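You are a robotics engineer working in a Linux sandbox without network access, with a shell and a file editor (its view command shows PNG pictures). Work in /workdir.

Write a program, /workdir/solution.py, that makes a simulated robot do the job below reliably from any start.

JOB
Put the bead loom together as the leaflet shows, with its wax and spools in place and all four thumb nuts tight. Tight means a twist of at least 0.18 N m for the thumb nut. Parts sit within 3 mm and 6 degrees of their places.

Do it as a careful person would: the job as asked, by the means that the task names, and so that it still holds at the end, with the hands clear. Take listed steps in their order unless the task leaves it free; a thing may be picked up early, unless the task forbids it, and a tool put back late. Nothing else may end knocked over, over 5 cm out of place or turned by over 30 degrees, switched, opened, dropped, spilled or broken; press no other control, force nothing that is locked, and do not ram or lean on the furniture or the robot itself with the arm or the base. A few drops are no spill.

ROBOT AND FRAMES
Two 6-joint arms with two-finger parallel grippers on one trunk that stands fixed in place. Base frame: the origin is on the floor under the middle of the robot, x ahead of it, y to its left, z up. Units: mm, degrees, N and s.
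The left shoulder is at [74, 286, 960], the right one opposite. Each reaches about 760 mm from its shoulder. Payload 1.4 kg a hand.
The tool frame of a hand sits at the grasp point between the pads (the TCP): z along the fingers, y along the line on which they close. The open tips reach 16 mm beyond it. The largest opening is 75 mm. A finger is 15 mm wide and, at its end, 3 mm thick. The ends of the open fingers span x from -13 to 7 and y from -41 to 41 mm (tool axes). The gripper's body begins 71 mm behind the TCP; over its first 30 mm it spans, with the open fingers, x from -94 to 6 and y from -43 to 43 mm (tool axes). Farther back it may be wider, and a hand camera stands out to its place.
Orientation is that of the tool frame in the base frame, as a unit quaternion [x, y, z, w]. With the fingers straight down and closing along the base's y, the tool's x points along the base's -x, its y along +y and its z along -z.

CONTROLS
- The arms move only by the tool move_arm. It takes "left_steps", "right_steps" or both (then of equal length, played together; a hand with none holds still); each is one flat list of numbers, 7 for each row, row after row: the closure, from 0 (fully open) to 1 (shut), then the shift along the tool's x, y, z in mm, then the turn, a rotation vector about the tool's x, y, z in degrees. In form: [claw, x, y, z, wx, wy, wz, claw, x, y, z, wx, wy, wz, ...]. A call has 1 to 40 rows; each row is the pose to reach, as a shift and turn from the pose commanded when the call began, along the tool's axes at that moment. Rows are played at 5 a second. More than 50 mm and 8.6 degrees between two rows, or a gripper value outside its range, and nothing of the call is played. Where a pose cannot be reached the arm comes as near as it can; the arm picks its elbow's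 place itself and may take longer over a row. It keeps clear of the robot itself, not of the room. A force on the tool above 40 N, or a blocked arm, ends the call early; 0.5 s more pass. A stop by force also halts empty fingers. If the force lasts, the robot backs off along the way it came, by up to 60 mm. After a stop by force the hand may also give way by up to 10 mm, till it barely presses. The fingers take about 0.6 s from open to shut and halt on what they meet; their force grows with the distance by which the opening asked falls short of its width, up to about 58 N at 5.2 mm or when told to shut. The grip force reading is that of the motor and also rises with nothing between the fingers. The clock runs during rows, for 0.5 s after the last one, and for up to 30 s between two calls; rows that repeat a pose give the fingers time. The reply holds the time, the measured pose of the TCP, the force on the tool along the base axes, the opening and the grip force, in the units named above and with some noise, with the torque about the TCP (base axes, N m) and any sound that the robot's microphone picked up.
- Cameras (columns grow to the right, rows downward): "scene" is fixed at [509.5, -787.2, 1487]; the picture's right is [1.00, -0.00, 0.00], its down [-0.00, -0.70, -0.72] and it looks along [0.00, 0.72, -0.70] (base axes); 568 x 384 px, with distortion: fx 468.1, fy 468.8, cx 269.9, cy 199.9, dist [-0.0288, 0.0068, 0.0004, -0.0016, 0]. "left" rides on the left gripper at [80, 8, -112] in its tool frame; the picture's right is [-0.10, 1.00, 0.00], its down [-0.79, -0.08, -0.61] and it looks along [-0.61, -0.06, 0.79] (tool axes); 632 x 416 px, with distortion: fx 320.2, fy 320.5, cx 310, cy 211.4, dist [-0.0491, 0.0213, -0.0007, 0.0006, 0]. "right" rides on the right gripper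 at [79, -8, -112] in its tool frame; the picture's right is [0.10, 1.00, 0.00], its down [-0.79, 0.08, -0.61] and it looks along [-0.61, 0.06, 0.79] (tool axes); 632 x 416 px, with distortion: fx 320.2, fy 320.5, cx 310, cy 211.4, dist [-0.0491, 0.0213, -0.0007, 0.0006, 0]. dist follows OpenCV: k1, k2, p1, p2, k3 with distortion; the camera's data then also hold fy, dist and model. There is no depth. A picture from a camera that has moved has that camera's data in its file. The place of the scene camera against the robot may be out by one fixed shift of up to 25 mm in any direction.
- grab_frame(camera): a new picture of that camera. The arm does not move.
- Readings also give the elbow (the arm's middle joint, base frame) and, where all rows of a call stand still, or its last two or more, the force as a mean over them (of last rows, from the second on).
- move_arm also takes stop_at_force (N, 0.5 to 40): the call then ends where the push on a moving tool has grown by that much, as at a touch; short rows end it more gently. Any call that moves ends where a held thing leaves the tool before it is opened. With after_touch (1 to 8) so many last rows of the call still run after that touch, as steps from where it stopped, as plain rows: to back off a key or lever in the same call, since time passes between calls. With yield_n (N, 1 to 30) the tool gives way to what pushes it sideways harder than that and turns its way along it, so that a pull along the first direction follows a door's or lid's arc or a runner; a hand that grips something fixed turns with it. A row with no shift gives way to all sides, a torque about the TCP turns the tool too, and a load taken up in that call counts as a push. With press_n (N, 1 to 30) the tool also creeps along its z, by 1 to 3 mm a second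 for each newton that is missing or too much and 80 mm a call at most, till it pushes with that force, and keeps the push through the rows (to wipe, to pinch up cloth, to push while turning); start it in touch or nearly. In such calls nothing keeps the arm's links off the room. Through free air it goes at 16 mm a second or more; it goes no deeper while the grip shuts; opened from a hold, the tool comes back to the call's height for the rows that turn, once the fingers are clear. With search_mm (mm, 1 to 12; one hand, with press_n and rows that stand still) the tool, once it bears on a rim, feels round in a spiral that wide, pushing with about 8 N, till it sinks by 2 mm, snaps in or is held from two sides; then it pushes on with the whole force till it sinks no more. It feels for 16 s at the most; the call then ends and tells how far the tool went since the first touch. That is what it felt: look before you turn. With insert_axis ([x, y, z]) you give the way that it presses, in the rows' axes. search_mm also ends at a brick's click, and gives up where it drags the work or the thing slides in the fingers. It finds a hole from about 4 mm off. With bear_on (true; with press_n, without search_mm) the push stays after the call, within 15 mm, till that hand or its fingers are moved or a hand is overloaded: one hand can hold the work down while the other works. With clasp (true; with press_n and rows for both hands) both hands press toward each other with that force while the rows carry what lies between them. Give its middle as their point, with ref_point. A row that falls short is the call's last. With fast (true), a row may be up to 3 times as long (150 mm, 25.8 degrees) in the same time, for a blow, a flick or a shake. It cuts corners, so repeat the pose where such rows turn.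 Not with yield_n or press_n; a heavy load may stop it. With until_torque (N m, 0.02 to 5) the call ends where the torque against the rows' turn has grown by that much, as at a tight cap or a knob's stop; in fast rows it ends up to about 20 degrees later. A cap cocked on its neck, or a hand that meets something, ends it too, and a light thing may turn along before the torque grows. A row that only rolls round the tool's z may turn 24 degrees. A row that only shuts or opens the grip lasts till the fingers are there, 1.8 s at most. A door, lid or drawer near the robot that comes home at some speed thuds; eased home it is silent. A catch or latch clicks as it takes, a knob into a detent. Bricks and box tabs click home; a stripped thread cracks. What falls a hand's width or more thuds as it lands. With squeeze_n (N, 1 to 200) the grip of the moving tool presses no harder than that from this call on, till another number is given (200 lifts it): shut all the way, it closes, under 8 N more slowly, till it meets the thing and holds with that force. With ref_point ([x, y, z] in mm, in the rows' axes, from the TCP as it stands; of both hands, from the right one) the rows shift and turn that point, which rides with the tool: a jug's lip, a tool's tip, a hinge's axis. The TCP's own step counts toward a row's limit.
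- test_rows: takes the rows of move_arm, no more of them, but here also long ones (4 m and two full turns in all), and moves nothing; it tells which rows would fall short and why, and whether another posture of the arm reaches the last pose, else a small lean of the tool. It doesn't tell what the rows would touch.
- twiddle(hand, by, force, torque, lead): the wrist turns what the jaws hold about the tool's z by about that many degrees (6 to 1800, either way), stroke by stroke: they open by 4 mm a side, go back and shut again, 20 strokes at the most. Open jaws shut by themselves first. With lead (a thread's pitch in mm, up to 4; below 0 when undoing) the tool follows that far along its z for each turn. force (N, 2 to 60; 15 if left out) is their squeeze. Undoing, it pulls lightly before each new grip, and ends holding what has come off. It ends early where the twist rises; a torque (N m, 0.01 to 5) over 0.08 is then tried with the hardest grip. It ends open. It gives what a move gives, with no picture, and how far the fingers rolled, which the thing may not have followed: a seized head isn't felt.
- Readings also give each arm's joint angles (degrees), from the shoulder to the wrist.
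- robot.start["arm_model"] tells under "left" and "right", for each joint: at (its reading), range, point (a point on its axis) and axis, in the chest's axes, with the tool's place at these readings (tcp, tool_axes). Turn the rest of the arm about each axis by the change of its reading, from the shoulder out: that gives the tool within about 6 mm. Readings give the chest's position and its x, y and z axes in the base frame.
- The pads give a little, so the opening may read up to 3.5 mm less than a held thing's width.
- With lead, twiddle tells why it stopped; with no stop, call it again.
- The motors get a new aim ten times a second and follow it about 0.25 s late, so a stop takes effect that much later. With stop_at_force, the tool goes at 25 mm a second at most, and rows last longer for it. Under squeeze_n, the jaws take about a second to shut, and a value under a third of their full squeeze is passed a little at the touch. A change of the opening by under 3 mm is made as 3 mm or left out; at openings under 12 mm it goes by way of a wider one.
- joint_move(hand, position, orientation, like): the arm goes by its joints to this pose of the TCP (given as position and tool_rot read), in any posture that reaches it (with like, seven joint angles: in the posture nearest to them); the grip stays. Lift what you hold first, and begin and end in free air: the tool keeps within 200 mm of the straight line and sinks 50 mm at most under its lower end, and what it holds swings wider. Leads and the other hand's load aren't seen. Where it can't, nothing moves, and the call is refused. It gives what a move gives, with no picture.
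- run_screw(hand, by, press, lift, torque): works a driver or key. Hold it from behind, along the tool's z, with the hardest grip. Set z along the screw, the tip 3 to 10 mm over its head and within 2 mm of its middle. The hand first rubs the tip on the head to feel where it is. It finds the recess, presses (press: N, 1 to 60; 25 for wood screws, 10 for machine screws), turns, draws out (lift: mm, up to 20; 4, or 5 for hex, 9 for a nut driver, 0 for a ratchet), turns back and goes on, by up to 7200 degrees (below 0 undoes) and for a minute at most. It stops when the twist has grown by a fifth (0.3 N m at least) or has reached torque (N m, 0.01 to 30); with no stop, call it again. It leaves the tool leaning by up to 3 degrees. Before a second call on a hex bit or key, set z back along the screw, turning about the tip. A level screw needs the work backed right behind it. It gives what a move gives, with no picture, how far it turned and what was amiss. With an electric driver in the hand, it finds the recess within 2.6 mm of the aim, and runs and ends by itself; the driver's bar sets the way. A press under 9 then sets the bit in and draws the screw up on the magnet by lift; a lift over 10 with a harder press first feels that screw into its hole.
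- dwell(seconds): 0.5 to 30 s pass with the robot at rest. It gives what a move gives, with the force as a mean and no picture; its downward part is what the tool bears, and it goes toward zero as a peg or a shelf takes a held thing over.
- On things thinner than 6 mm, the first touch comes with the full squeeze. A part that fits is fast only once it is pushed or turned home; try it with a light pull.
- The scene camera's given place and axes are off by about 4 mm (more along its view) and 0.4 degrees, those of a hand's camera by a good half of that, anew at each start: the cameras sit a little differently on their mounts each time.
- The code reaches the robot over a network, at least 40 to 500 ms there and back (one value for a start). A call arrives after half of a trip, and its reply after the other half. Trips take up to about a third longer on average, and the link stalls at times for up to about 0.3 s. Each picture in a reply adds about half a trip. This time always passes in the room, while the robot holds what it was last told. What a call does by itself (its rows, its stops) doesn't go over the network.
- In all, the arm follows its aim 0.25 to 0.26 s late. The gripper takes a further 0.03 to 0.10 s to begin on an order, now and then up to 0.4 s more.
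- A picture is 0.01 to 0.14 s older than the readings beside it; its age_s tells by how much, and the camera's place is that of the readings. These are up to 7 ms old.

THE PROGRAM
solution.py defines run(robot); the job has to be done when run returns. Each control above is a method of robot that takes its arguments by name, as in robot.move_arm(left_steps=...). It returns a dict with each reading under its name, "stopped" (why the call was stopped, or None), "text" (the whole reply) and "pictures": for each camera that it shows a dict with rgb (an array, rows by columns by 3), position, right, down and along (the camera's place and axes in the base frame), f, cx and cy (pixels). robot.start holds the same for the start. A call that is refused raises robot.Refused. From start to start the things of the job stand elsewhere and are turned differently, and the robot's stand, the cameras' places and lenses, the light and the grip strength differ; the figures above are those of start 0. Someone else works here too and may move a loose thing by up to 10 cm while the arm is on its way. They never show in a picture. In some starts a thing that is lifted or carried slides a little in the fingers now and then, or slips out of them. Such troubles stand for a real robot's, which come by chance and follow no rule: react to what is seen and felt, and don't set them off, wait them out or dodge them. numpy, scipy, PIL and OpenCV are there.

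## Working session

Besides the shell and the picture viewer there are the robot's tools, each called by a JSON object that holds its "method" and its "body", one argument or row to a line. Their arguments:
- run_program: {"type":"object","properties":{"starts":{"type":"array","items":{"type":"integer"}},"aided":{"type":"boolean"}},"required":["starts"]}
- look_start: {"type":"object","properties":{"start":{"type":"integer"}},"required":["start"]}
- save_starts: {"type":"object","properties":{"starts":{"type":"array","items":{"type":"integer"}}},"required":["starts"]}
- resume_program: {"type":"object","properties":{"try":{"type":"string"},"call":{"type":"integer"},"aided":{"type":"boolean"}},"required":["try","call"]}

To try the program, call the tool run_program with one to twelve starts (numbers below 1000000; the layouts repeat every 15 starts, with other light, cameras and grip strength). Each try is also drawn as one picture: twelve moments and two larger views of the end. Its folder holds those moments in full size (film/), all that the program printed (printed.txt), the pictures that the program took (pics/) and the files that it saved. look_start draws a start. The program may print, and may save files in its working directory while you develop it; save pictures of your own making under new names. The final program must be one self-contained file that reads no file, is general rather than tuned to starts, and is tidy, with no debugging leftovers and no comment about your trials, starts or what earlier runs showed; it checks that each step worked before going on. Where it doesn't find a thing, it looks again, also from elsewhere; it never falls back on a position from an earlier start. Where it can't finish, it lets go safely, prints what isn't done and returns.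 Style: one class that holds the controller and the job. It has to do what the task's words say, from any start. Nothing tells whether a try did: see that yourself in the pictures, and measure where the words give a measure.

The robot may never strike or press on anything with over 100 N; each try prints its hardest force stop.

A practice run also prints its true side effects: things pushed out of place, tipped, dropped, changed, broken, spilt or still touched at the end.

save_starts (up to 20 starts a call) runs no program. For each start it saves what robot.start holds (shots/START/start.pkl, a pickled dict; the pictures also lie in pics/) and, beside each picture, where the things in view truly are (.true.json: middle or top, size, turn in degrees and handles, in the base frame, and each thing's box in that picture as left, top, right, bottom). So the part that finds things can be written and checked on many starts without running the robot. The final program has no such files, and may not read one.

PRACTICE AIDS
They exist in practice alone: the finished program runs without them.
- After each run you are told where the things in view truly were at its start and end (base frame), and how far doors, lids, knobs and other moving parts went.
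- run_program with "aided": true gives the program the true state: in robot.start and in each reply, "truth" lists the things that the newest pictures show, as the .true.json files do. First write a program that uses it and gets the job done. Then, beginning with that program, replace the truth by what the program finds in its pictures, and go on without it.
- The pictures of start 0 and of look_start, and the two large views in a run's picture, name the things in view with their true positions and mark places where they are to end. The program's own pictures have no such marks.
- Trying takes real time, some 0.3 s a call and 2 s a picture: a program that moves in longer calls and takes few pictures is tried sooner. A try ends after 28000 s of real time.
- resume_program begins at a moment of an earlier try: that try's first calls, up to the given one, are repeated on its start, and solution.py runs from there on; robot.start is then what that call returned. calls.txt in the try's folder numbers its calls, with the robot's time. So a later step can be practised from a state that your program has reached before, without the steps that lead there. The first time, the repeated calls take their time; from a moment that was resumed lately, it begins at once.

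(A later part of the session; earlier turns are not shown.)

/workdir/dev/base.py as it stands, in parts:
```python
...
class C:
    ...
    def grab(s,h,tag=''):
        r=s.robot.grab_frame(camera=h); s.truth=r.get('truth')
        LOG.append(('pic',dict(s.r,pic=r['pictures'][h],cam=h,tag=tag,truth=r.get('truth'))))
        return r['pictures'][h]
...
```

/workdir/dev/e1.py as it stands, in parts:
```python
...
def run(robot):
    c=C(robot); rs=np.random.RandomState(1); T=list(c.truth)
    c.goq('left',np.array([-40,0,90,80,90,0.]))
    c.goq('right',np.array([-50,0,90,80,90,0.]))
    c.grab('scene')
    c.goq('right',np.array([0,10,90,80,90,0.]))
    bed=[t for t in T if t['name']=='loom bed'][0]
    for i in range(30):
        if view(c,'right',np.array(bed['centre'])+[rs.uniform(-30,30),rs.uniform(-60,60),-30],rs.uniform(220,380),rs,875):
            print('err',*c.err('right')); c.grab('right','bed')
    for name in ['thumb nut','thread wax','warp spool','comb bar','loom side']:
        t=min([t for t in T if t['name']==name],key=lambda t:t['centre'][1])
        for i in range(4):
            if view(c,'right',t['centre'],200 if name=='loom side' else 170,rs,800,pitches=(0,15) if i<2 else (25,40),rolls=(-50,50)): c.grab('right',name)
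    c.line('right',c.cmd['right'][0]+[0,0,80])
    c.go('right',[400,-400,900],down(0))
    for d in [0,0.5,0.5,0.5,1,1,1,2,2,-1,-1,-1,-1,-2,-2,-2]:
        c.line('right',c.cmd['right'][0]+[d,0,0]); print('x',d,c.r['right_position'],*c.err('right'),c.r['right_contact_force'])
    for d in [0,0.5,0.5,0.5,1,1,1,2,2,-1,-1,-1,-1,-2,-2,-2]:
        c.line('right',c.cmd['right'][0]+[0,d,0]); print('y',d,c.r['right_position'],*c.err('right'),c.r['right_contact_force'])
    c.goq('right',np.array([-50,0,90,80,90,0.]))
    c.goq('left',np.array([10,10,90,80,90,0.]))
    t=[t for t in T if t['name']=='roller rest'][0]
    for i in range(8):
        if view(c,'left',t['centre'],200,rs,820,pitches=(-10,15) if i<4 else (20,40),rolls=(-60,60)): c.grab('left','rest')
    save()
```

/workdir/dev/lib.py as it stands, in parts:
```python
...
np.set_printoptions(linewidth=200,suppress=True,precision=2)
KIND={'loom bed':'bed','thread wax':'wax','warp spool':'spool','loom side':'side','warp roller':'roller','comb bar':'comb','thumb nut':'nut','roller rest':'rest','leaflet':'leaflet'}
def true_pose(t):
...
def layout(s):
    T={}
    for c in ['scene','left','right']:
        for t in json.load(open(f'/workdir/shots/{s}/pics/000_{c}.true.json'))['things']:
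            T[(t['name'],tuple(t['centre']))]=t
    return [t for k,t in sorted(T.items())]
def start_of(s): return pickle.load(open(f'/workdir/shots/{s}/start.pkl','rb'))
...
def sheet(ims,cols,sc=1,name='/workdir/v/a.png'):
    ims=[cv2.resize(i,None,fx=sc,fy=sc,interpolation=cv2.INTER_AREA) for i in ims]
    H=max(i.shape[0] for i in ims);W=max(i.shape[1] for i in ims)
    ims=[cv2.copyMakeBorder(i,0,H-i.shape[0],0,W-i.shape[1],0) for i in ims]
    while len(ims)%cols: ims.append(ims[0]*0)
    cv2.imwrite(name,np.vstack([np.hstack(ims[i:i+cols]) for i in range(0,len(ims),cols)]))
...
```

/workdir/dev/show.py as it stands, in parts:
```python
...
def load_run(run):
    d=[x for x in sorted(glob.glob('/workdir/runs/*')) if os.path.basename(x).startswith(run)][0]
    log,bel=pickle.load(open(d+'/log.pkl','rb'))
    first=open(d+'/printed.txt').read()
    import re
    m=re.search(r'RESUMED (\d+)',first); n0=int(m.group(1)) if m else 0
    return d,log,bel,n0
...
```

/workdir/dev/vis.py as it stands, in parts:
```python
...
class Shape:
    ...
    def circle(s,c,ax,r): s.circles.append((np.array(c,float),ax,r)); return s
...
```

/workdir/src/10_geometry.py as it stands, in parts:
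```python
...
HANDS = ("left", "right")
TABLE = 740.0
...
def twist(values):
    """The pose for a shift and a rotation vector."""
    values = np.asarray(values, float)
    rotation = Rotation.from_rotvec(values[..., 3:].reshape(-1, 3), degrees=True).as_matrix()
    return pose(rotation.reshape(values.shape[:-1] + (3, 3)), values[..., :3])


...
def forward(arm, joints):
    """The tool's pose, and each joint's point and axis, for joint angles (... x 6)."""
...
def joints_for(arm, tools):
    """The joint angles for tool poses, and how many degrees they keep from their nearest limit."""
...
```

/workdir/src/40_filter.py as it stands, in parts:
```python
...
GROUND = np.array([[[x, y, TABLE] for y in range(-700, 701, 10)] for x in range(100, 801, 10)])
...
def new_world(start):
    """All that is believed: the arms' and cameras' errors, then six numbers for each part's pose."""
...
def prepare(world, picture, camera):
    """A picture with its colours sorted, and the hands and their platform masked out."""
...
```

View /workdir/runs/024_start16/film.png

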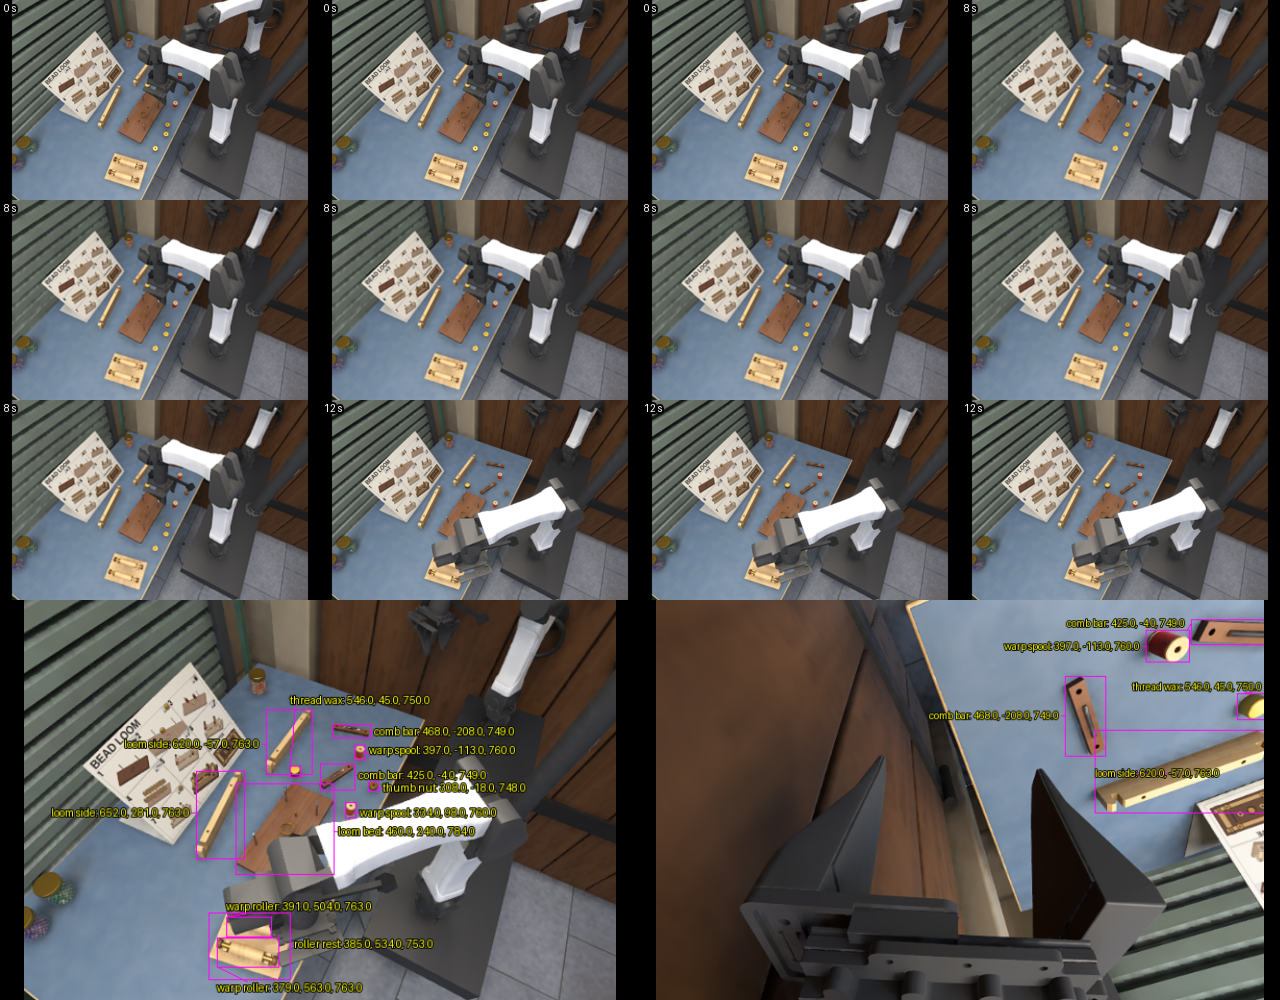

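```bash
cd /workdir/dev && cat > /tmp/t.py <<'EOF'
from show import *
d,log,bel,n0=load_run('024_start16')
for n,k,r in log:
    print(n,{a:(len(b)//7) for a,b in k.items()}); 
    for h in HANDS: print('  ',h,r[h+'_position'],r[h+'_joint angles'],r[h+'_elbow'],r[h+'_contact_force'])
w=new_world(log[0][2])
for h in HANDS: print(h,joints_for(w.arms[h],w.read[h]))
rows=np.array(log[1][1]['right_steps']).reshape(-1,7)
P=w.read['right']@twist(rows[:,1:])
for p in P:
    J=joints_for(w.arms['right'],p)[0]; print(p[:3,3].round(),J.round(),forward(w.arms['right'],J)[1][2:4].round().tolist())
EOF
PYTHONPATH=.:$PYTHONPATH python3 /tmp/t.py; sed -n '/^\[213 /,/^\[256 /p' ../runs/024_start17/printed.txt | cut -c1-250 | head -30;  sed -n '/^\[113 /,/^\[154 /p' ../runs/024_start18/printed.txt | cut -c1-220
```

```text
start {}
   left [333.7, 211.9, 982.9] [15.3, 12.1, 0.0, 90.4, 77.0, 89.7, 15.4] [133.1, 280.0, 1218.1] [-0.7, -0.6, -0.6]
   right [269.9, -41.4, 982.4] [45.7, 20.2, 0.0, 80.1, 79.8, 90.2, 45.5] [137.9, -219.9, 1208.1] [0.3, 0.1, -0.2]
move_arm {'right_steps': 13}
   left [333.7, 212.0, 982.9] [15.3, 12.1, 0.0, 90.4, 76.9, 89.7, 15.4] [133.1, 280.0, 1218.1] [-1.2, 0.2, 0.4]
   right [304.6, -384.7, 1004.4] [-24.1, 6.1, 0.0, 92.9, 80.4, 82.7, 1.8] [104.0, -320.2, 1222.9] [3.2, -0.2, 1.4]
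move_arm {'left_steps': 8}
   left [231.9, 485.1, 998.0] [-46.6, 3.1, 0.0, 96.9, 77.4, 91.0, 0.8] [84.1, 324.9, 1223.9] [0.7, 0.0, 2.4]
   right [303.6, -386.5, 1003.9] [-24.1, 6.1, 0.0, 92.9, 80.4, 83.5, 1.9] [104.0, -320.2, 1222.9] [3.1, 2.0, 1.4]
move_arm {'right_steps': 3}
   left [232.9, 484.7, 997.9] [-46.6, 3.1, 0.0, 96.9, 77.3, 90.9, 0.8] [84.1, 324.9, 1223.9] [0.2, -0.2, -1.0]
   right [300.7, -386.1, 1004.4] [-24.2, 5.8, 0.0, 93.2, 80.7, 82.8, 0.1] [101.9, -318.9, 1222.9] [-1.6, 4.9, -1.2]
left (array([15.3 , 12.15, 90.43, 76.97, 89.65, 15.43]), np.float64(11.025493700598929))
right (array([45.65, 20.2 , 80.16, 79.72, 90.24, 45.41]), np.float64(8.27917422274453))
[295. -75. 984.] [39. 19. 81. 80. 90. 42.] [[143.0, -234.0, 1210.0], [339.0, -76.0, 1225.0]]
[ 316. -110.  986.] [32. 18. 82. 80. 91. 39.] [[146.0, -247.0, 1211.0], [359.0, -114.0, 1227.0]]
[ 331. -147.  988.] [25. 17. 84. 80. 91. 35.] [[147.0, -259.0, 1213.0], [375.0, -153.0, 1229.0]]
[ 342. -185.  990.] [18. 15. 85. 80. 91. 32.] [[146.0, -272.0, 1214.0], [385.0, -193.0, 1230.0]]
[ 347. -224.  991.] [11. 14. 86. 80. 91. 28.] [[143.0, -283.0, 1216.0], [390.0, -234.0, 1232.0]]
[ 348. -262.  993.] [ 4. 13. 87. 80. 91. 25.] [[140.0, -294.0, 1217.0], [391.0, -274.0, 1233.0]]
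[ 343. -299.  994.] [-2. 12. 88. 80. 91. 21.] [[135.0, -303.0, 1218.0], [386.0, -313.0, 1235.0]]
[ 335. -335.  996.] [-9. 11. 89. 81. 91. 18.] [[128.0, -311.0, 1219.0], [377.0, -351.0, 1236.0]]
[ 322. -368.  997.] [-16.  10.  90.  81.  91.  15.] [[121.0, -318.0, 1220.0], [363.0, -387.0, 1237.0]]
[ 305. -399.  998.] [-23.   8.  92.  81.  92.  11.] [[114.0, -323.0, 1221.0], [346.0, -421.0, 1238.0]]
[ 284. -427.  999.] [-30.   7.  93.  81.  92.   8.] [[106.0, -326.0, 1222.0], [325.0, -452.0, 1239.0]]
[ 261. -452. 1000.] [-37.   6.  94.  81.  92.   4.] [[98.0, -329.0, 1223.0], [300.0, -479.0, 1240.0]]
[ 235. -473. 1001.] [-44.   5.  95.  81.  92.   1.] [[91.0, -329.0, 1223.0], [273.0, -503.0, 1241.0]]
[213 330s]   released bed61 com81 com75 nut67 ([541.0, -96.0, 789.0], -42.0, 9) bed [([453.0, -17.0, 784.0], -41.0, 0)]
[213 330s] CHECKPOINT comb
[213 330s] TAKE comb right cost 2.9 lean 38 grip [-23.   0.  19.] askew [-0.  0.] at [ 676. -225.  740.] -> seat [-80.   0.] true ([675.0, -223.0, 749.0], -45.0, 0)
        align 0.40 -> 0.66 [-1.2  3.   2.  -0.1  0.2 -0.2] 337
[221 342s]   reached in 4 bed59 com79 com73 nut73 err [-0.6 -0.4 -0.5] elbow 56
[224 346s]     load 0.72/149* 0.73/148 0.72/151  in hand [-0.1 -0.2 -0.2  0.1  0.1 -0.2] rel [  -8.1 -380.3  -28.5] a3.7 bed 0.62 ([672.0, -222.0, 784.0], -45.0, 1)
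[224 346s]   taken, width 21.1 ([672.0, -222.0, 784.0], -45.0, 1)
      [225] move_arm stopped in row 5 (right hand): the held thing left the tool; the commanded pose is now the measured one ['stopped in row 5 (right hand): the held thing left the tool; the commanded pose is now the measured one']
Setback: the arm was stopped on its way.
[227 352s] CHECKPOINT comb
[227 352s] TAKE comb right cost 7.2 lean 50 grip [-11.   0.  18.] askew [-30.   0.] at [ 707. -285.  740.] -> seat [-80.   0.] true ([706.0, -283.0, 749.0], -24.0, 0)
        align 0.44 -> 0.67 [ 0.5  1.1  2.   0.2  0.1 -0.1] 83
[231 360s]       settled in 2 F [-1.8, -0.1, -0.1]
[234 363s]   reached in 2 com74 com60 nut73 err [ 0.7 -0.3  1.3] elbow 58
[237 368s]     load 0.75/110* 0.75/110 0.73/110  in hand [ 7.5 -0.1 -2.4  0.4  0.4  0.3] rel [ -25.5 -448.3  -29.1] a12.1 bed None ([712.0, -278.0, 783.0], -54.0, 1)
[237 368s]   taken, width 20.7 ([712.0, -278.0, 783.0], -54.0, 1)
[239 373s]     load 0.72/110* 0.71/110 0.71/109  in hand [ 7.4 -0.2 -2.4  0.3  0.6  0.3] rel [-2.8 -1.4 53.3] a0.7 bed 0.64 ([393.0, 33.0, 865.0], -42.0, 1)
[241 376s]     load 0.71/109* 0.71/107 0.71/110  in hand [ 7.3 -0.2 -2.5  0.2  0.7  0.2] rel [-0.9 -0.6 32.5] a0.6 bed 0.62 ([393.0, 36.0, 844.0], -42.0, 0)
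[242 378s]       down shake 0.0 [ 1.7 -0.1 27.3] a0.5 F [-0.8, -1.1, 1.4] ([395.0, 37.0, 840.0], -42.0, 0)
[243 379s]       down shake 0.0 [ 0.4  0.  23.8] a0.3 F [1.5, 0.5, 3.0] ([394.0, 36.0, 836.0], -42.0, 0)
[244 380s]       down shake 0.0 [ 0.4 -0.1 23.3] a0.3 F [-1.3, -2.4, 3.8] ([394.0, 36.0, 836.0], -42.0, 0)
[245 382s]       down shake 0.8833333333333334 [ 0.8 -0.2 23.3] a0.8 F [-3.3, -2.5, 4.3] ([394.0, 37.0, 836.0], -42.0, 0)
        align 0.49 -> 0.65 [ 0.7  0.1  0.8 -0.  -0.2  0.1] 524
[246 382s]     load 0.66/106* 0.66/108 0.68/107  in hand [ 7.1 -0.2 -2.6  0.2  1.8  0. ] rel [ 0.3 -0.4 24.4] a0.3 bed 0.62 ([394.0, 37.0, 836.0], -42.0, 0)
[247 385s]       down shake 0.9666666666666667 [ 0.7  0.7 24.7] a0.9 F [-3.2, -3.4, 4.2] ([394.0, 37.0, 836.0], -42.0, 0)
[248 387s]       down shake 1.05 [ 0.6  1.2 24.5] a0.7 F [-3.0, -4.1, 4.0] ([393.0, 37.0, 836.0], -41.0, 1)
[249 387s]     load 0.64/102 0.67/102* 0.67/101  in hand [ 6.7 -0.2 -2.9  0.1  3.  -0.2] rel [-0.   0.9 24.1] a0.5 bed 0.63 ([393.0, 37.0, 836.0], -41.0, 1)
[250 390s]       down shake 1.1333333333333333 [-0.5 -0.3 16.8] a0.1 F [0.1, -0.7, 1.0] ([393.0, 37.0, 828.0], -41.0, 0)
[251 392s]       down shake 0.0 [-0.2 -0.9  4.4] a0.2 F [2.2, 3.5, -1.4] ([393.0, 37.0, 816.0], -41.0, 0)
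[252 393s]       down shake 0.0 [ 0.2 -0.3  1.1] a0.5 F [-1.8, -1.0, 2.8] ([393.0, 37.0, 813.0], -42.0, 0)
[113 204s]   released bed68 sid77 com77 com74 nut69 nut76 nut70 nut72 ([426.0, -10.0, 781.0], 132.0, 0) bed [([462.0, 23.0, 784.0], 132.0, 0)]
[113 204s] CHECKPOINT side
[113 204s] TAKE side left cost 3.5 lean 50 grip [-30.   0.  37.] askew [0. 0.] at [663. -15. 740.] -> seat [ 0. 50.] true ([660.0, -16.0, 763.0], -44.0, 0)
[117 214s]       settled in 2 F [-2.8, 1.4, 0.0]
[120 218s]   reached in 2 bed68 sid75 com73 com79 err [ 0.3 -1.5  1.5] elbow 64
[123 222s]     load 0.52/290* 0.49/148 0.15/347  in hand [-2.2 -0.  -1.3 -0.4  2.   0.1] rel [150.4  68.7  32. ] a6.5 bed 0.72 ([652.0, -11.0, 812.0], -44.0, 6)
[123 222s]   taken, width 17.7 ([652.0, -11.0, 812.0], -44.0, 6)
[125 226s]     load 0.54/287* 0.55/288 0.82/148  in hand [-2.4 -0.  -1.3 -0.5  2.1  0.1] rel [-10.4  -5.6  91.4] a2.0 bed 0.73 ([488.0, 60.0, 871.0], -49.0, 3)
[128 234s]       settled in 3 F [1.1, 0.0, -1.7]
[129 234s]     load 0.55/289* 0.55/292 0.44/387  in hand [-2.3 -0.  -1.3 -0.5  2.   0.1] rel [-2.3 -0.1 74.4] a0.6 bed 0.79 ([497.0, 58.0, 854.0], -48.0, 2)
[130 237s]       down shake 0.0 [ 1.3 -0.1 69.3] a0.2 F [-1.7, 0.3, -0.9] ([500.0, 56.0, 849.0], -48.0, 1)
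[131 238s]       down shake 0.0 [ 2.4 -0.1 65.8] a0.2 F [0.0, 0.4, 3.2] ([501.0, 56.0, 846.0], -48.0, 1)
[132 240s]       down shake 0.0 [ 2.1  0.1 54.3] a0.4 F [-0.6, 0.3, -0.3] ([501.0, 56.0, 834.0], -48.0, 2)
[133 241s]       down shake 0.0 [ 2.4  0.  42.9] a0.2 F [-0.4, 1.4, -3.2] ([501.0, 56.0, 823.0], -48.0, 2)
[134 243s]       down shake 0.0 [ 1.7  0.7 31.3] a0.3 F [0.9, 0.5, -0.6] ([501.0, 56.0, 811.0], -48.0, 2)
[135 244s]       down shake 0.0 [ 1.8  0.3 19.4] a0.3 F [-1.0, 0.8, 0.1] ([501.0, 56.0, 800.0], -48.0, 1)
[136 246s]       down shake 0.0 [1.6 1.1 6.1] a0.6 F [-1.8, 1.3, 1.3] ([501.0, 56.0, 786.0], -48.0, 2)
[137 247s]       down shake 0.0 [2.5 0.8 2.3] a0.2 F [-4.5, 3.3, 3.9] ([501.0, 56.0, 783.0], -48.0, 1)
[138 248s]       down shake 0.0 [2.6 0.8 2.4] a0.2 F [-3.1, 2.3, 3.6] ([501.0, 56.0, 783.0], -48.0, 1)
[139 250s]       down shake 0.8833333333333334 [3.2 0.3 0.8] a0.5 F [-2.9, 2.1, 1.9] ([501.0, 55.0, 782.0], -48.0, 0)
[140 250s]     load 0.47/310* 0.45/230 0.65/143  in hand [-2.2 -0.  -1.7 -0.5  1.6  0. ] rel [3.3 0.1 0.9] a0.8 bed 0.48 ([501.0, 55.0, 782.0], -48.0, 0)
[149 266s]   released bed66 sid71 com77 ([501.0, 55.0, 781.0], -48.0, 0) bed [([463.0, 23.0, 784.0], 131.0, 0)]
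Setback: the side doesn't sit in its place.
[149 266s] CHECKPOINT side
Setback: a side can't be reached.
[149 266s] CHECKPOINT side
        align 0.38 -> 0.60 [ 2.  -1.2  0.5  0.1 -0.   0.1] 535
[154 281s] CHECKPOINT roller
```

```bash
cd /workdir/dev && ls ../shots | tr '\n' ' '; cat > /tmp/t.py <<'EOF'
from lib import *
ims=[]
for s in range(15):
    st=start_of(s); im=np.ascontiguousarray(np.asarray(st['pictures']['scene']['rgb'])[:,:,::-1]); cv2.putText(im,str(s),(5,25),0,1,(0,255,255),2); ims.append(im)
    T=layout(s); ys=[t['centre'][1] for t in T if t['name'] in KIND]
    print(s,'scene cam',np.round(st['pictures']['scene']['position']),'L',st['left_position'],'R',st['right_position'],'parts y',min(ys),max(ys),'bed',[t['centre'][:2] for t in T if t['name']=='loom bed'],[(t['name'][:10],t['centre'][:2]) for t in T if t['name'] not in KIND])
sheet(ims,3,1)
EOF
PYTHONPATH=.:$PYTHONPATH python3 /tmp/t.py
```

```text
0 1 10 11 12 13 14 2 3 4 5 6 7 8 9 0 scene cam [ 510. -787. 1487.] L [266.6, 63.6, 983.3] R [325.3, -223.5, 983.1] parts y -364.0 193.0 bed [[443.0, -31.0]] []
1 scene cam [ 105.  872. 1386.] L [323.4, 227.8, 982.6] R [264.3, -69.5, 982.8] parts y -208.0 563.0 bed [[460.0, 240.0]] []
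2 scene cam [ 587. -697. 1622.] L [265.1, 70.1, 983.0] R [247.0, -482.7, 981.8] parts y -390.0 208.0 bed [[453.0, -17.0]] []
3 scene cam [ 546. -682. 1636.] L [318.3, 101.1, 984.8] R [241.2, -487.9, 986.0] parts y -415.0 254.0 bed [[462.0, 23.0]] []
4 scene cam [ 582. -690. 1577.] L [294.3, 157.4, 984.2] R [258.1, -464.7, 978.3] parts y -386.0 271.0 bed [[404.0, -9.0]] []
5 scene cam [ 145. -520. 2130.] L [272.7, -2.6, 984.1] R [246.6, -355.3, 982.6] parts y -574.0 175.0 bed [[470.0, -133.0]] []
6 scene cam [  63.  684. 1459.] L [295.6, 264.4, 983.5] R [267.0, -51.4, 984.0] parts y -276.0 470.0 bed [[465.0, 147.0]] []
7 scene cam [ 249.  713. 1579.] L [305.8, 137.6, 983.7] R [293.3, -161.3, 984.0] parts y -342.0 334.0 bed [[454.0, 33.0]] []
8 scene cam [ 135.  921. 1792.] L [290.5, 168.3, 983.1] R [267.4, -451.4, 980.7] parts y -272.0 475.0 bed [[460.0, 140.0]] []
9 scene cam [ 242.  841. 1439.] L [297.2, 152.4, 983.2] R [319.3, -100.1, 983.4] parts y -254.0 501.0 bed [[397.0, 186.0]] []
10 scene cam [ 468. -723. 1566.] L [267.7, 65.0, 984.9] R [240.5, -485.3, 984.3] parts y -356.0 300.0 bed [[423.0, 48.0]] []
11 scene cam [ 176. -568. 1676.] L [266.4, 69.2, 983.4] R [294.5, -158.9, 983.0] parts y -438.0 322.0 bed [[410.0, -10.0]] []
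12 scene cam [ 257.  796. 1385.] L [301.0, 142.7, 1024.9] R [315.6, -112.3, 982.6] parts y -380.0 357.0 bed [[452.0, 73.0]] []
13 scene cam [-125. -397. 2092.] L [270.9, -40.2, 983.6] R [311.7, -376.8, 1024.2] parts y -571.0 121.0 bed [[360.0, -210.0]] []
14 scene cam [ 321. -511. 1674.] L [279.5, 435.2, 981.0] R [289.0, -167.2, 1031.2] parts y -370.0 362.0 bed [[455.0, 70.0]] []
```

View /workdir/v/a.png

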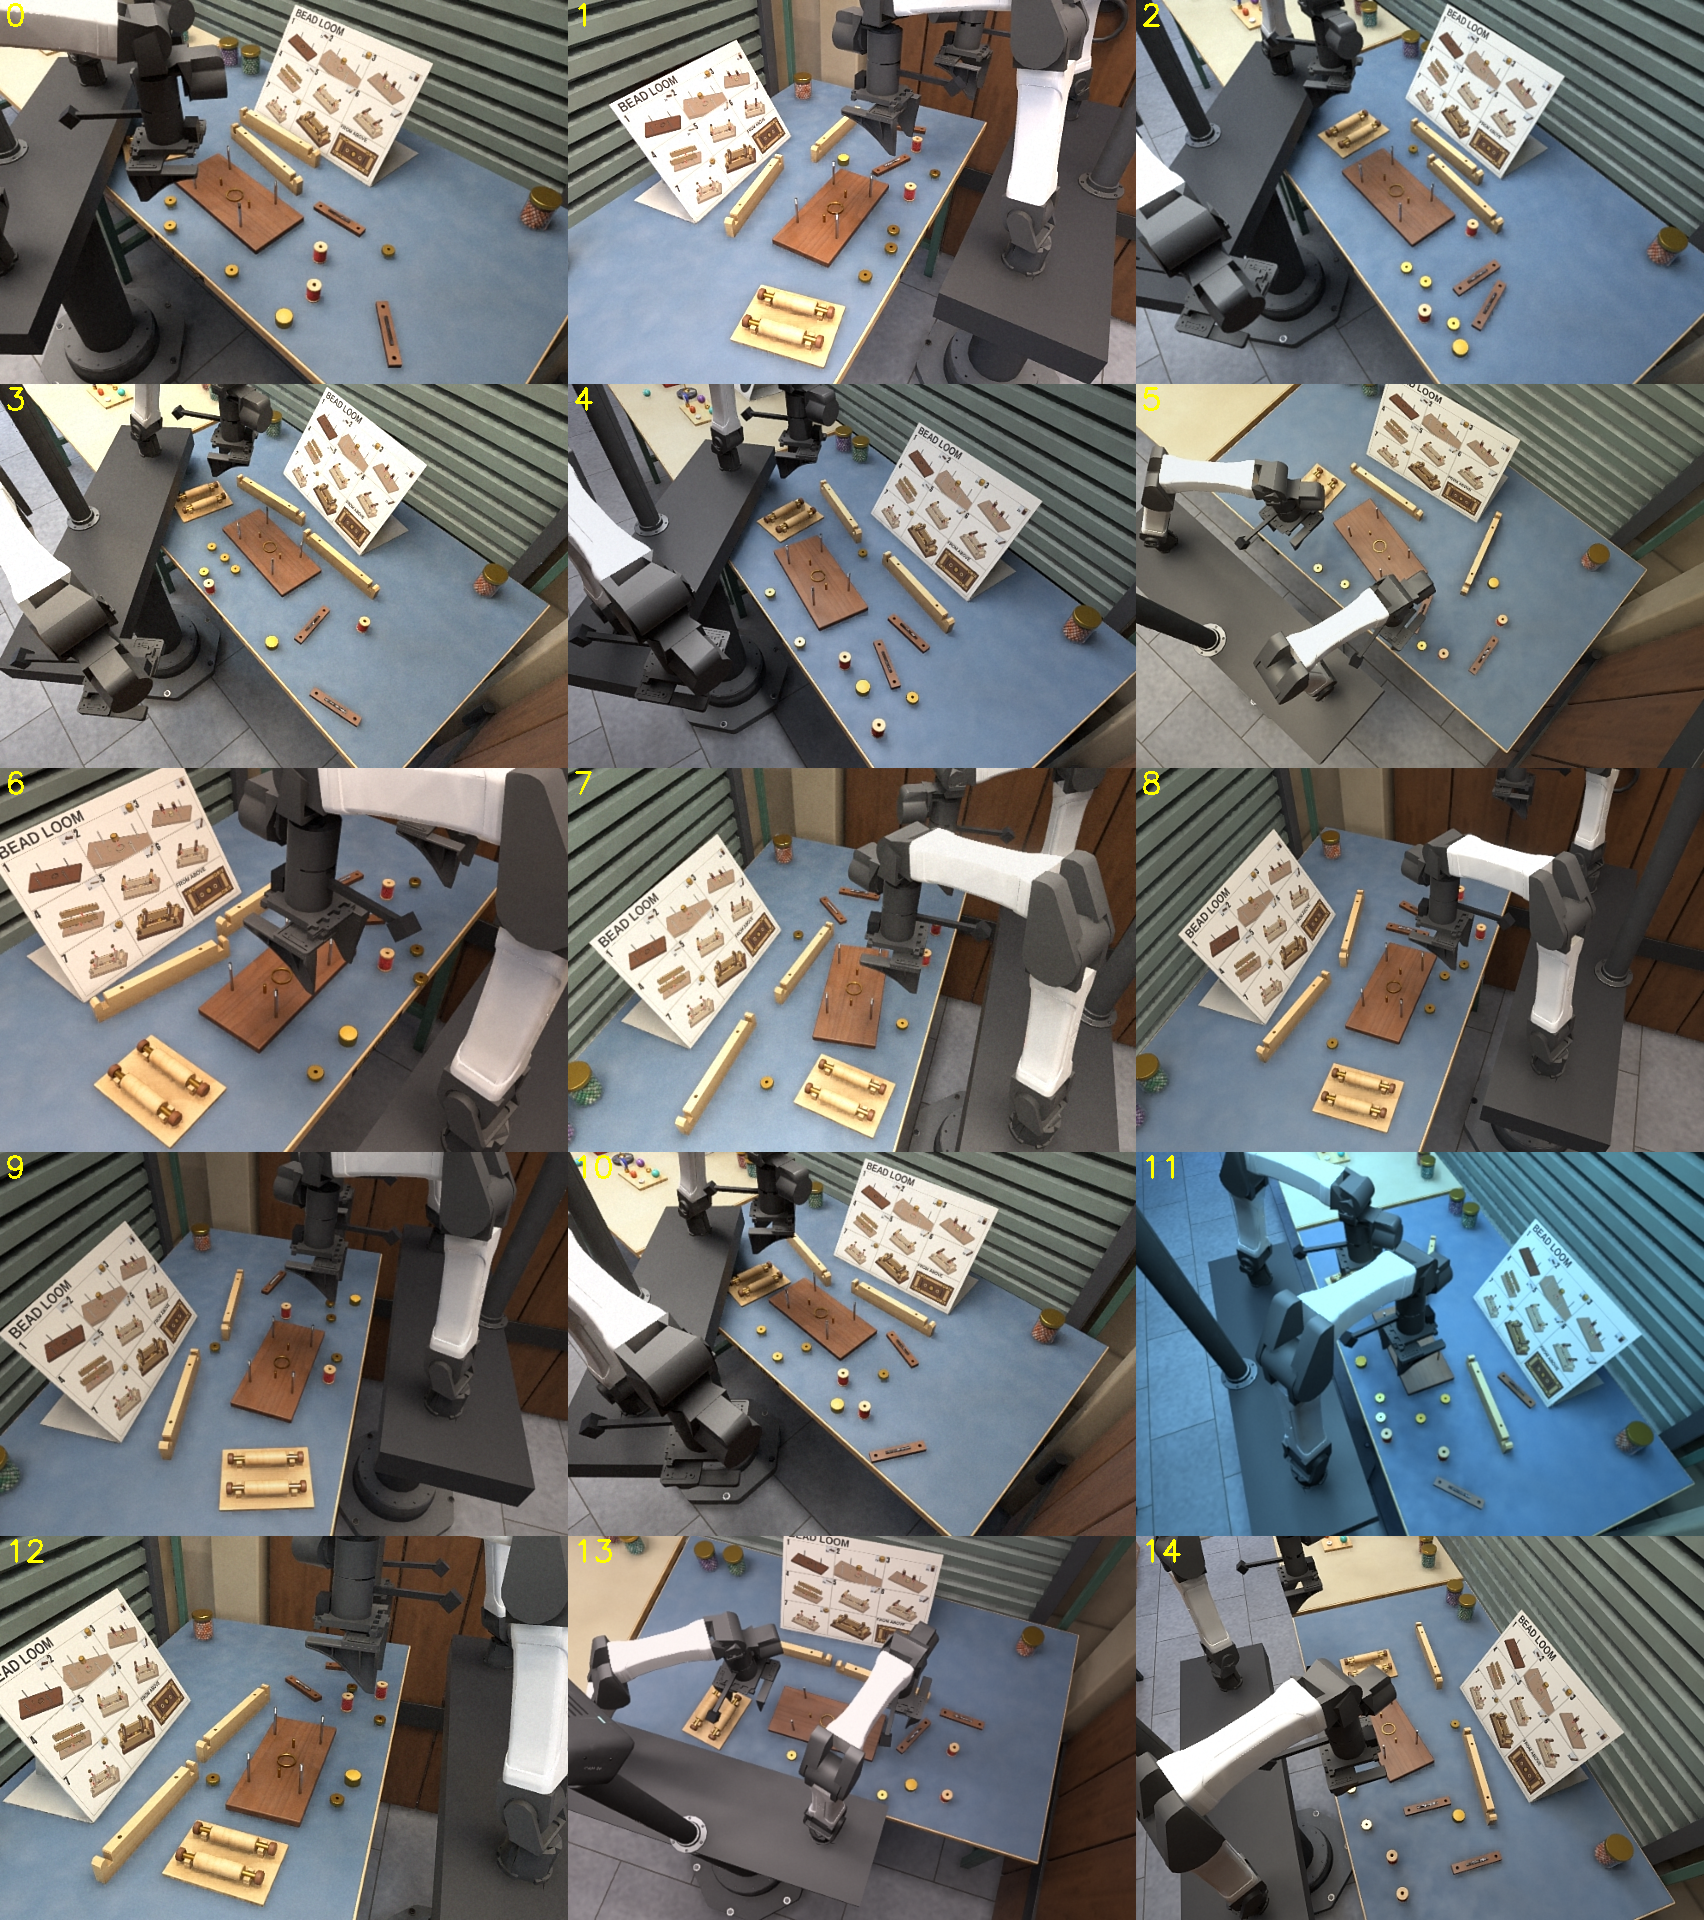

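```bash
cd /workdir/dev && cat > /tmp/t.py <<'EOF'
from lib import *
import lib
lib.GROUND=GROUND=np.array([[[x, y, TABLE] for y in range(-900, 901, 10)] for x in range(0, 1101, 10)])
ims=[]
for s in range(15):
    st=start_of(s); w=new_world(st); im=np.zeros((*w.bare.shape,3),np.uint8)
    for i,c in enumerate(('scene',*HANDS)):
        w.bare[:]=False; v=prepare(w,st['pictures'][c],c); im[...,i]=w.bare*200
    im=cv2.resize(im,None,fx=3,fy=3,interpolation=cv2.INTER_NEAREST)
    px=lambda p:(int((p[1]+905)*.3),int((p[0]+5)*.3))
    for t in layout(s): cv2.circle(im,px(t['centre']),3,(255,255,255),-1)
    cv2.rectangle(im,px((-100,-425)),px((164,425)),(0,255,255),1)
    for h in HANDS: cv2.circle(im,px(st[h+'_position']),12,(0,255,255),1)
    im=np.ascontiguousarray(im[::-1,::-1]); cv2.putText(im,str(s),(5,25),0,1,(0,255,255),2); ims.append(cv2.copyMakeBorder(im,1,1,1,1,0,value=(255,255,255)))
sheet(ims,3,1)
EOF
PYTHONPATH=.:$PYTHONPATH python3 /tmp/t.py
```

```text
(no output)
```

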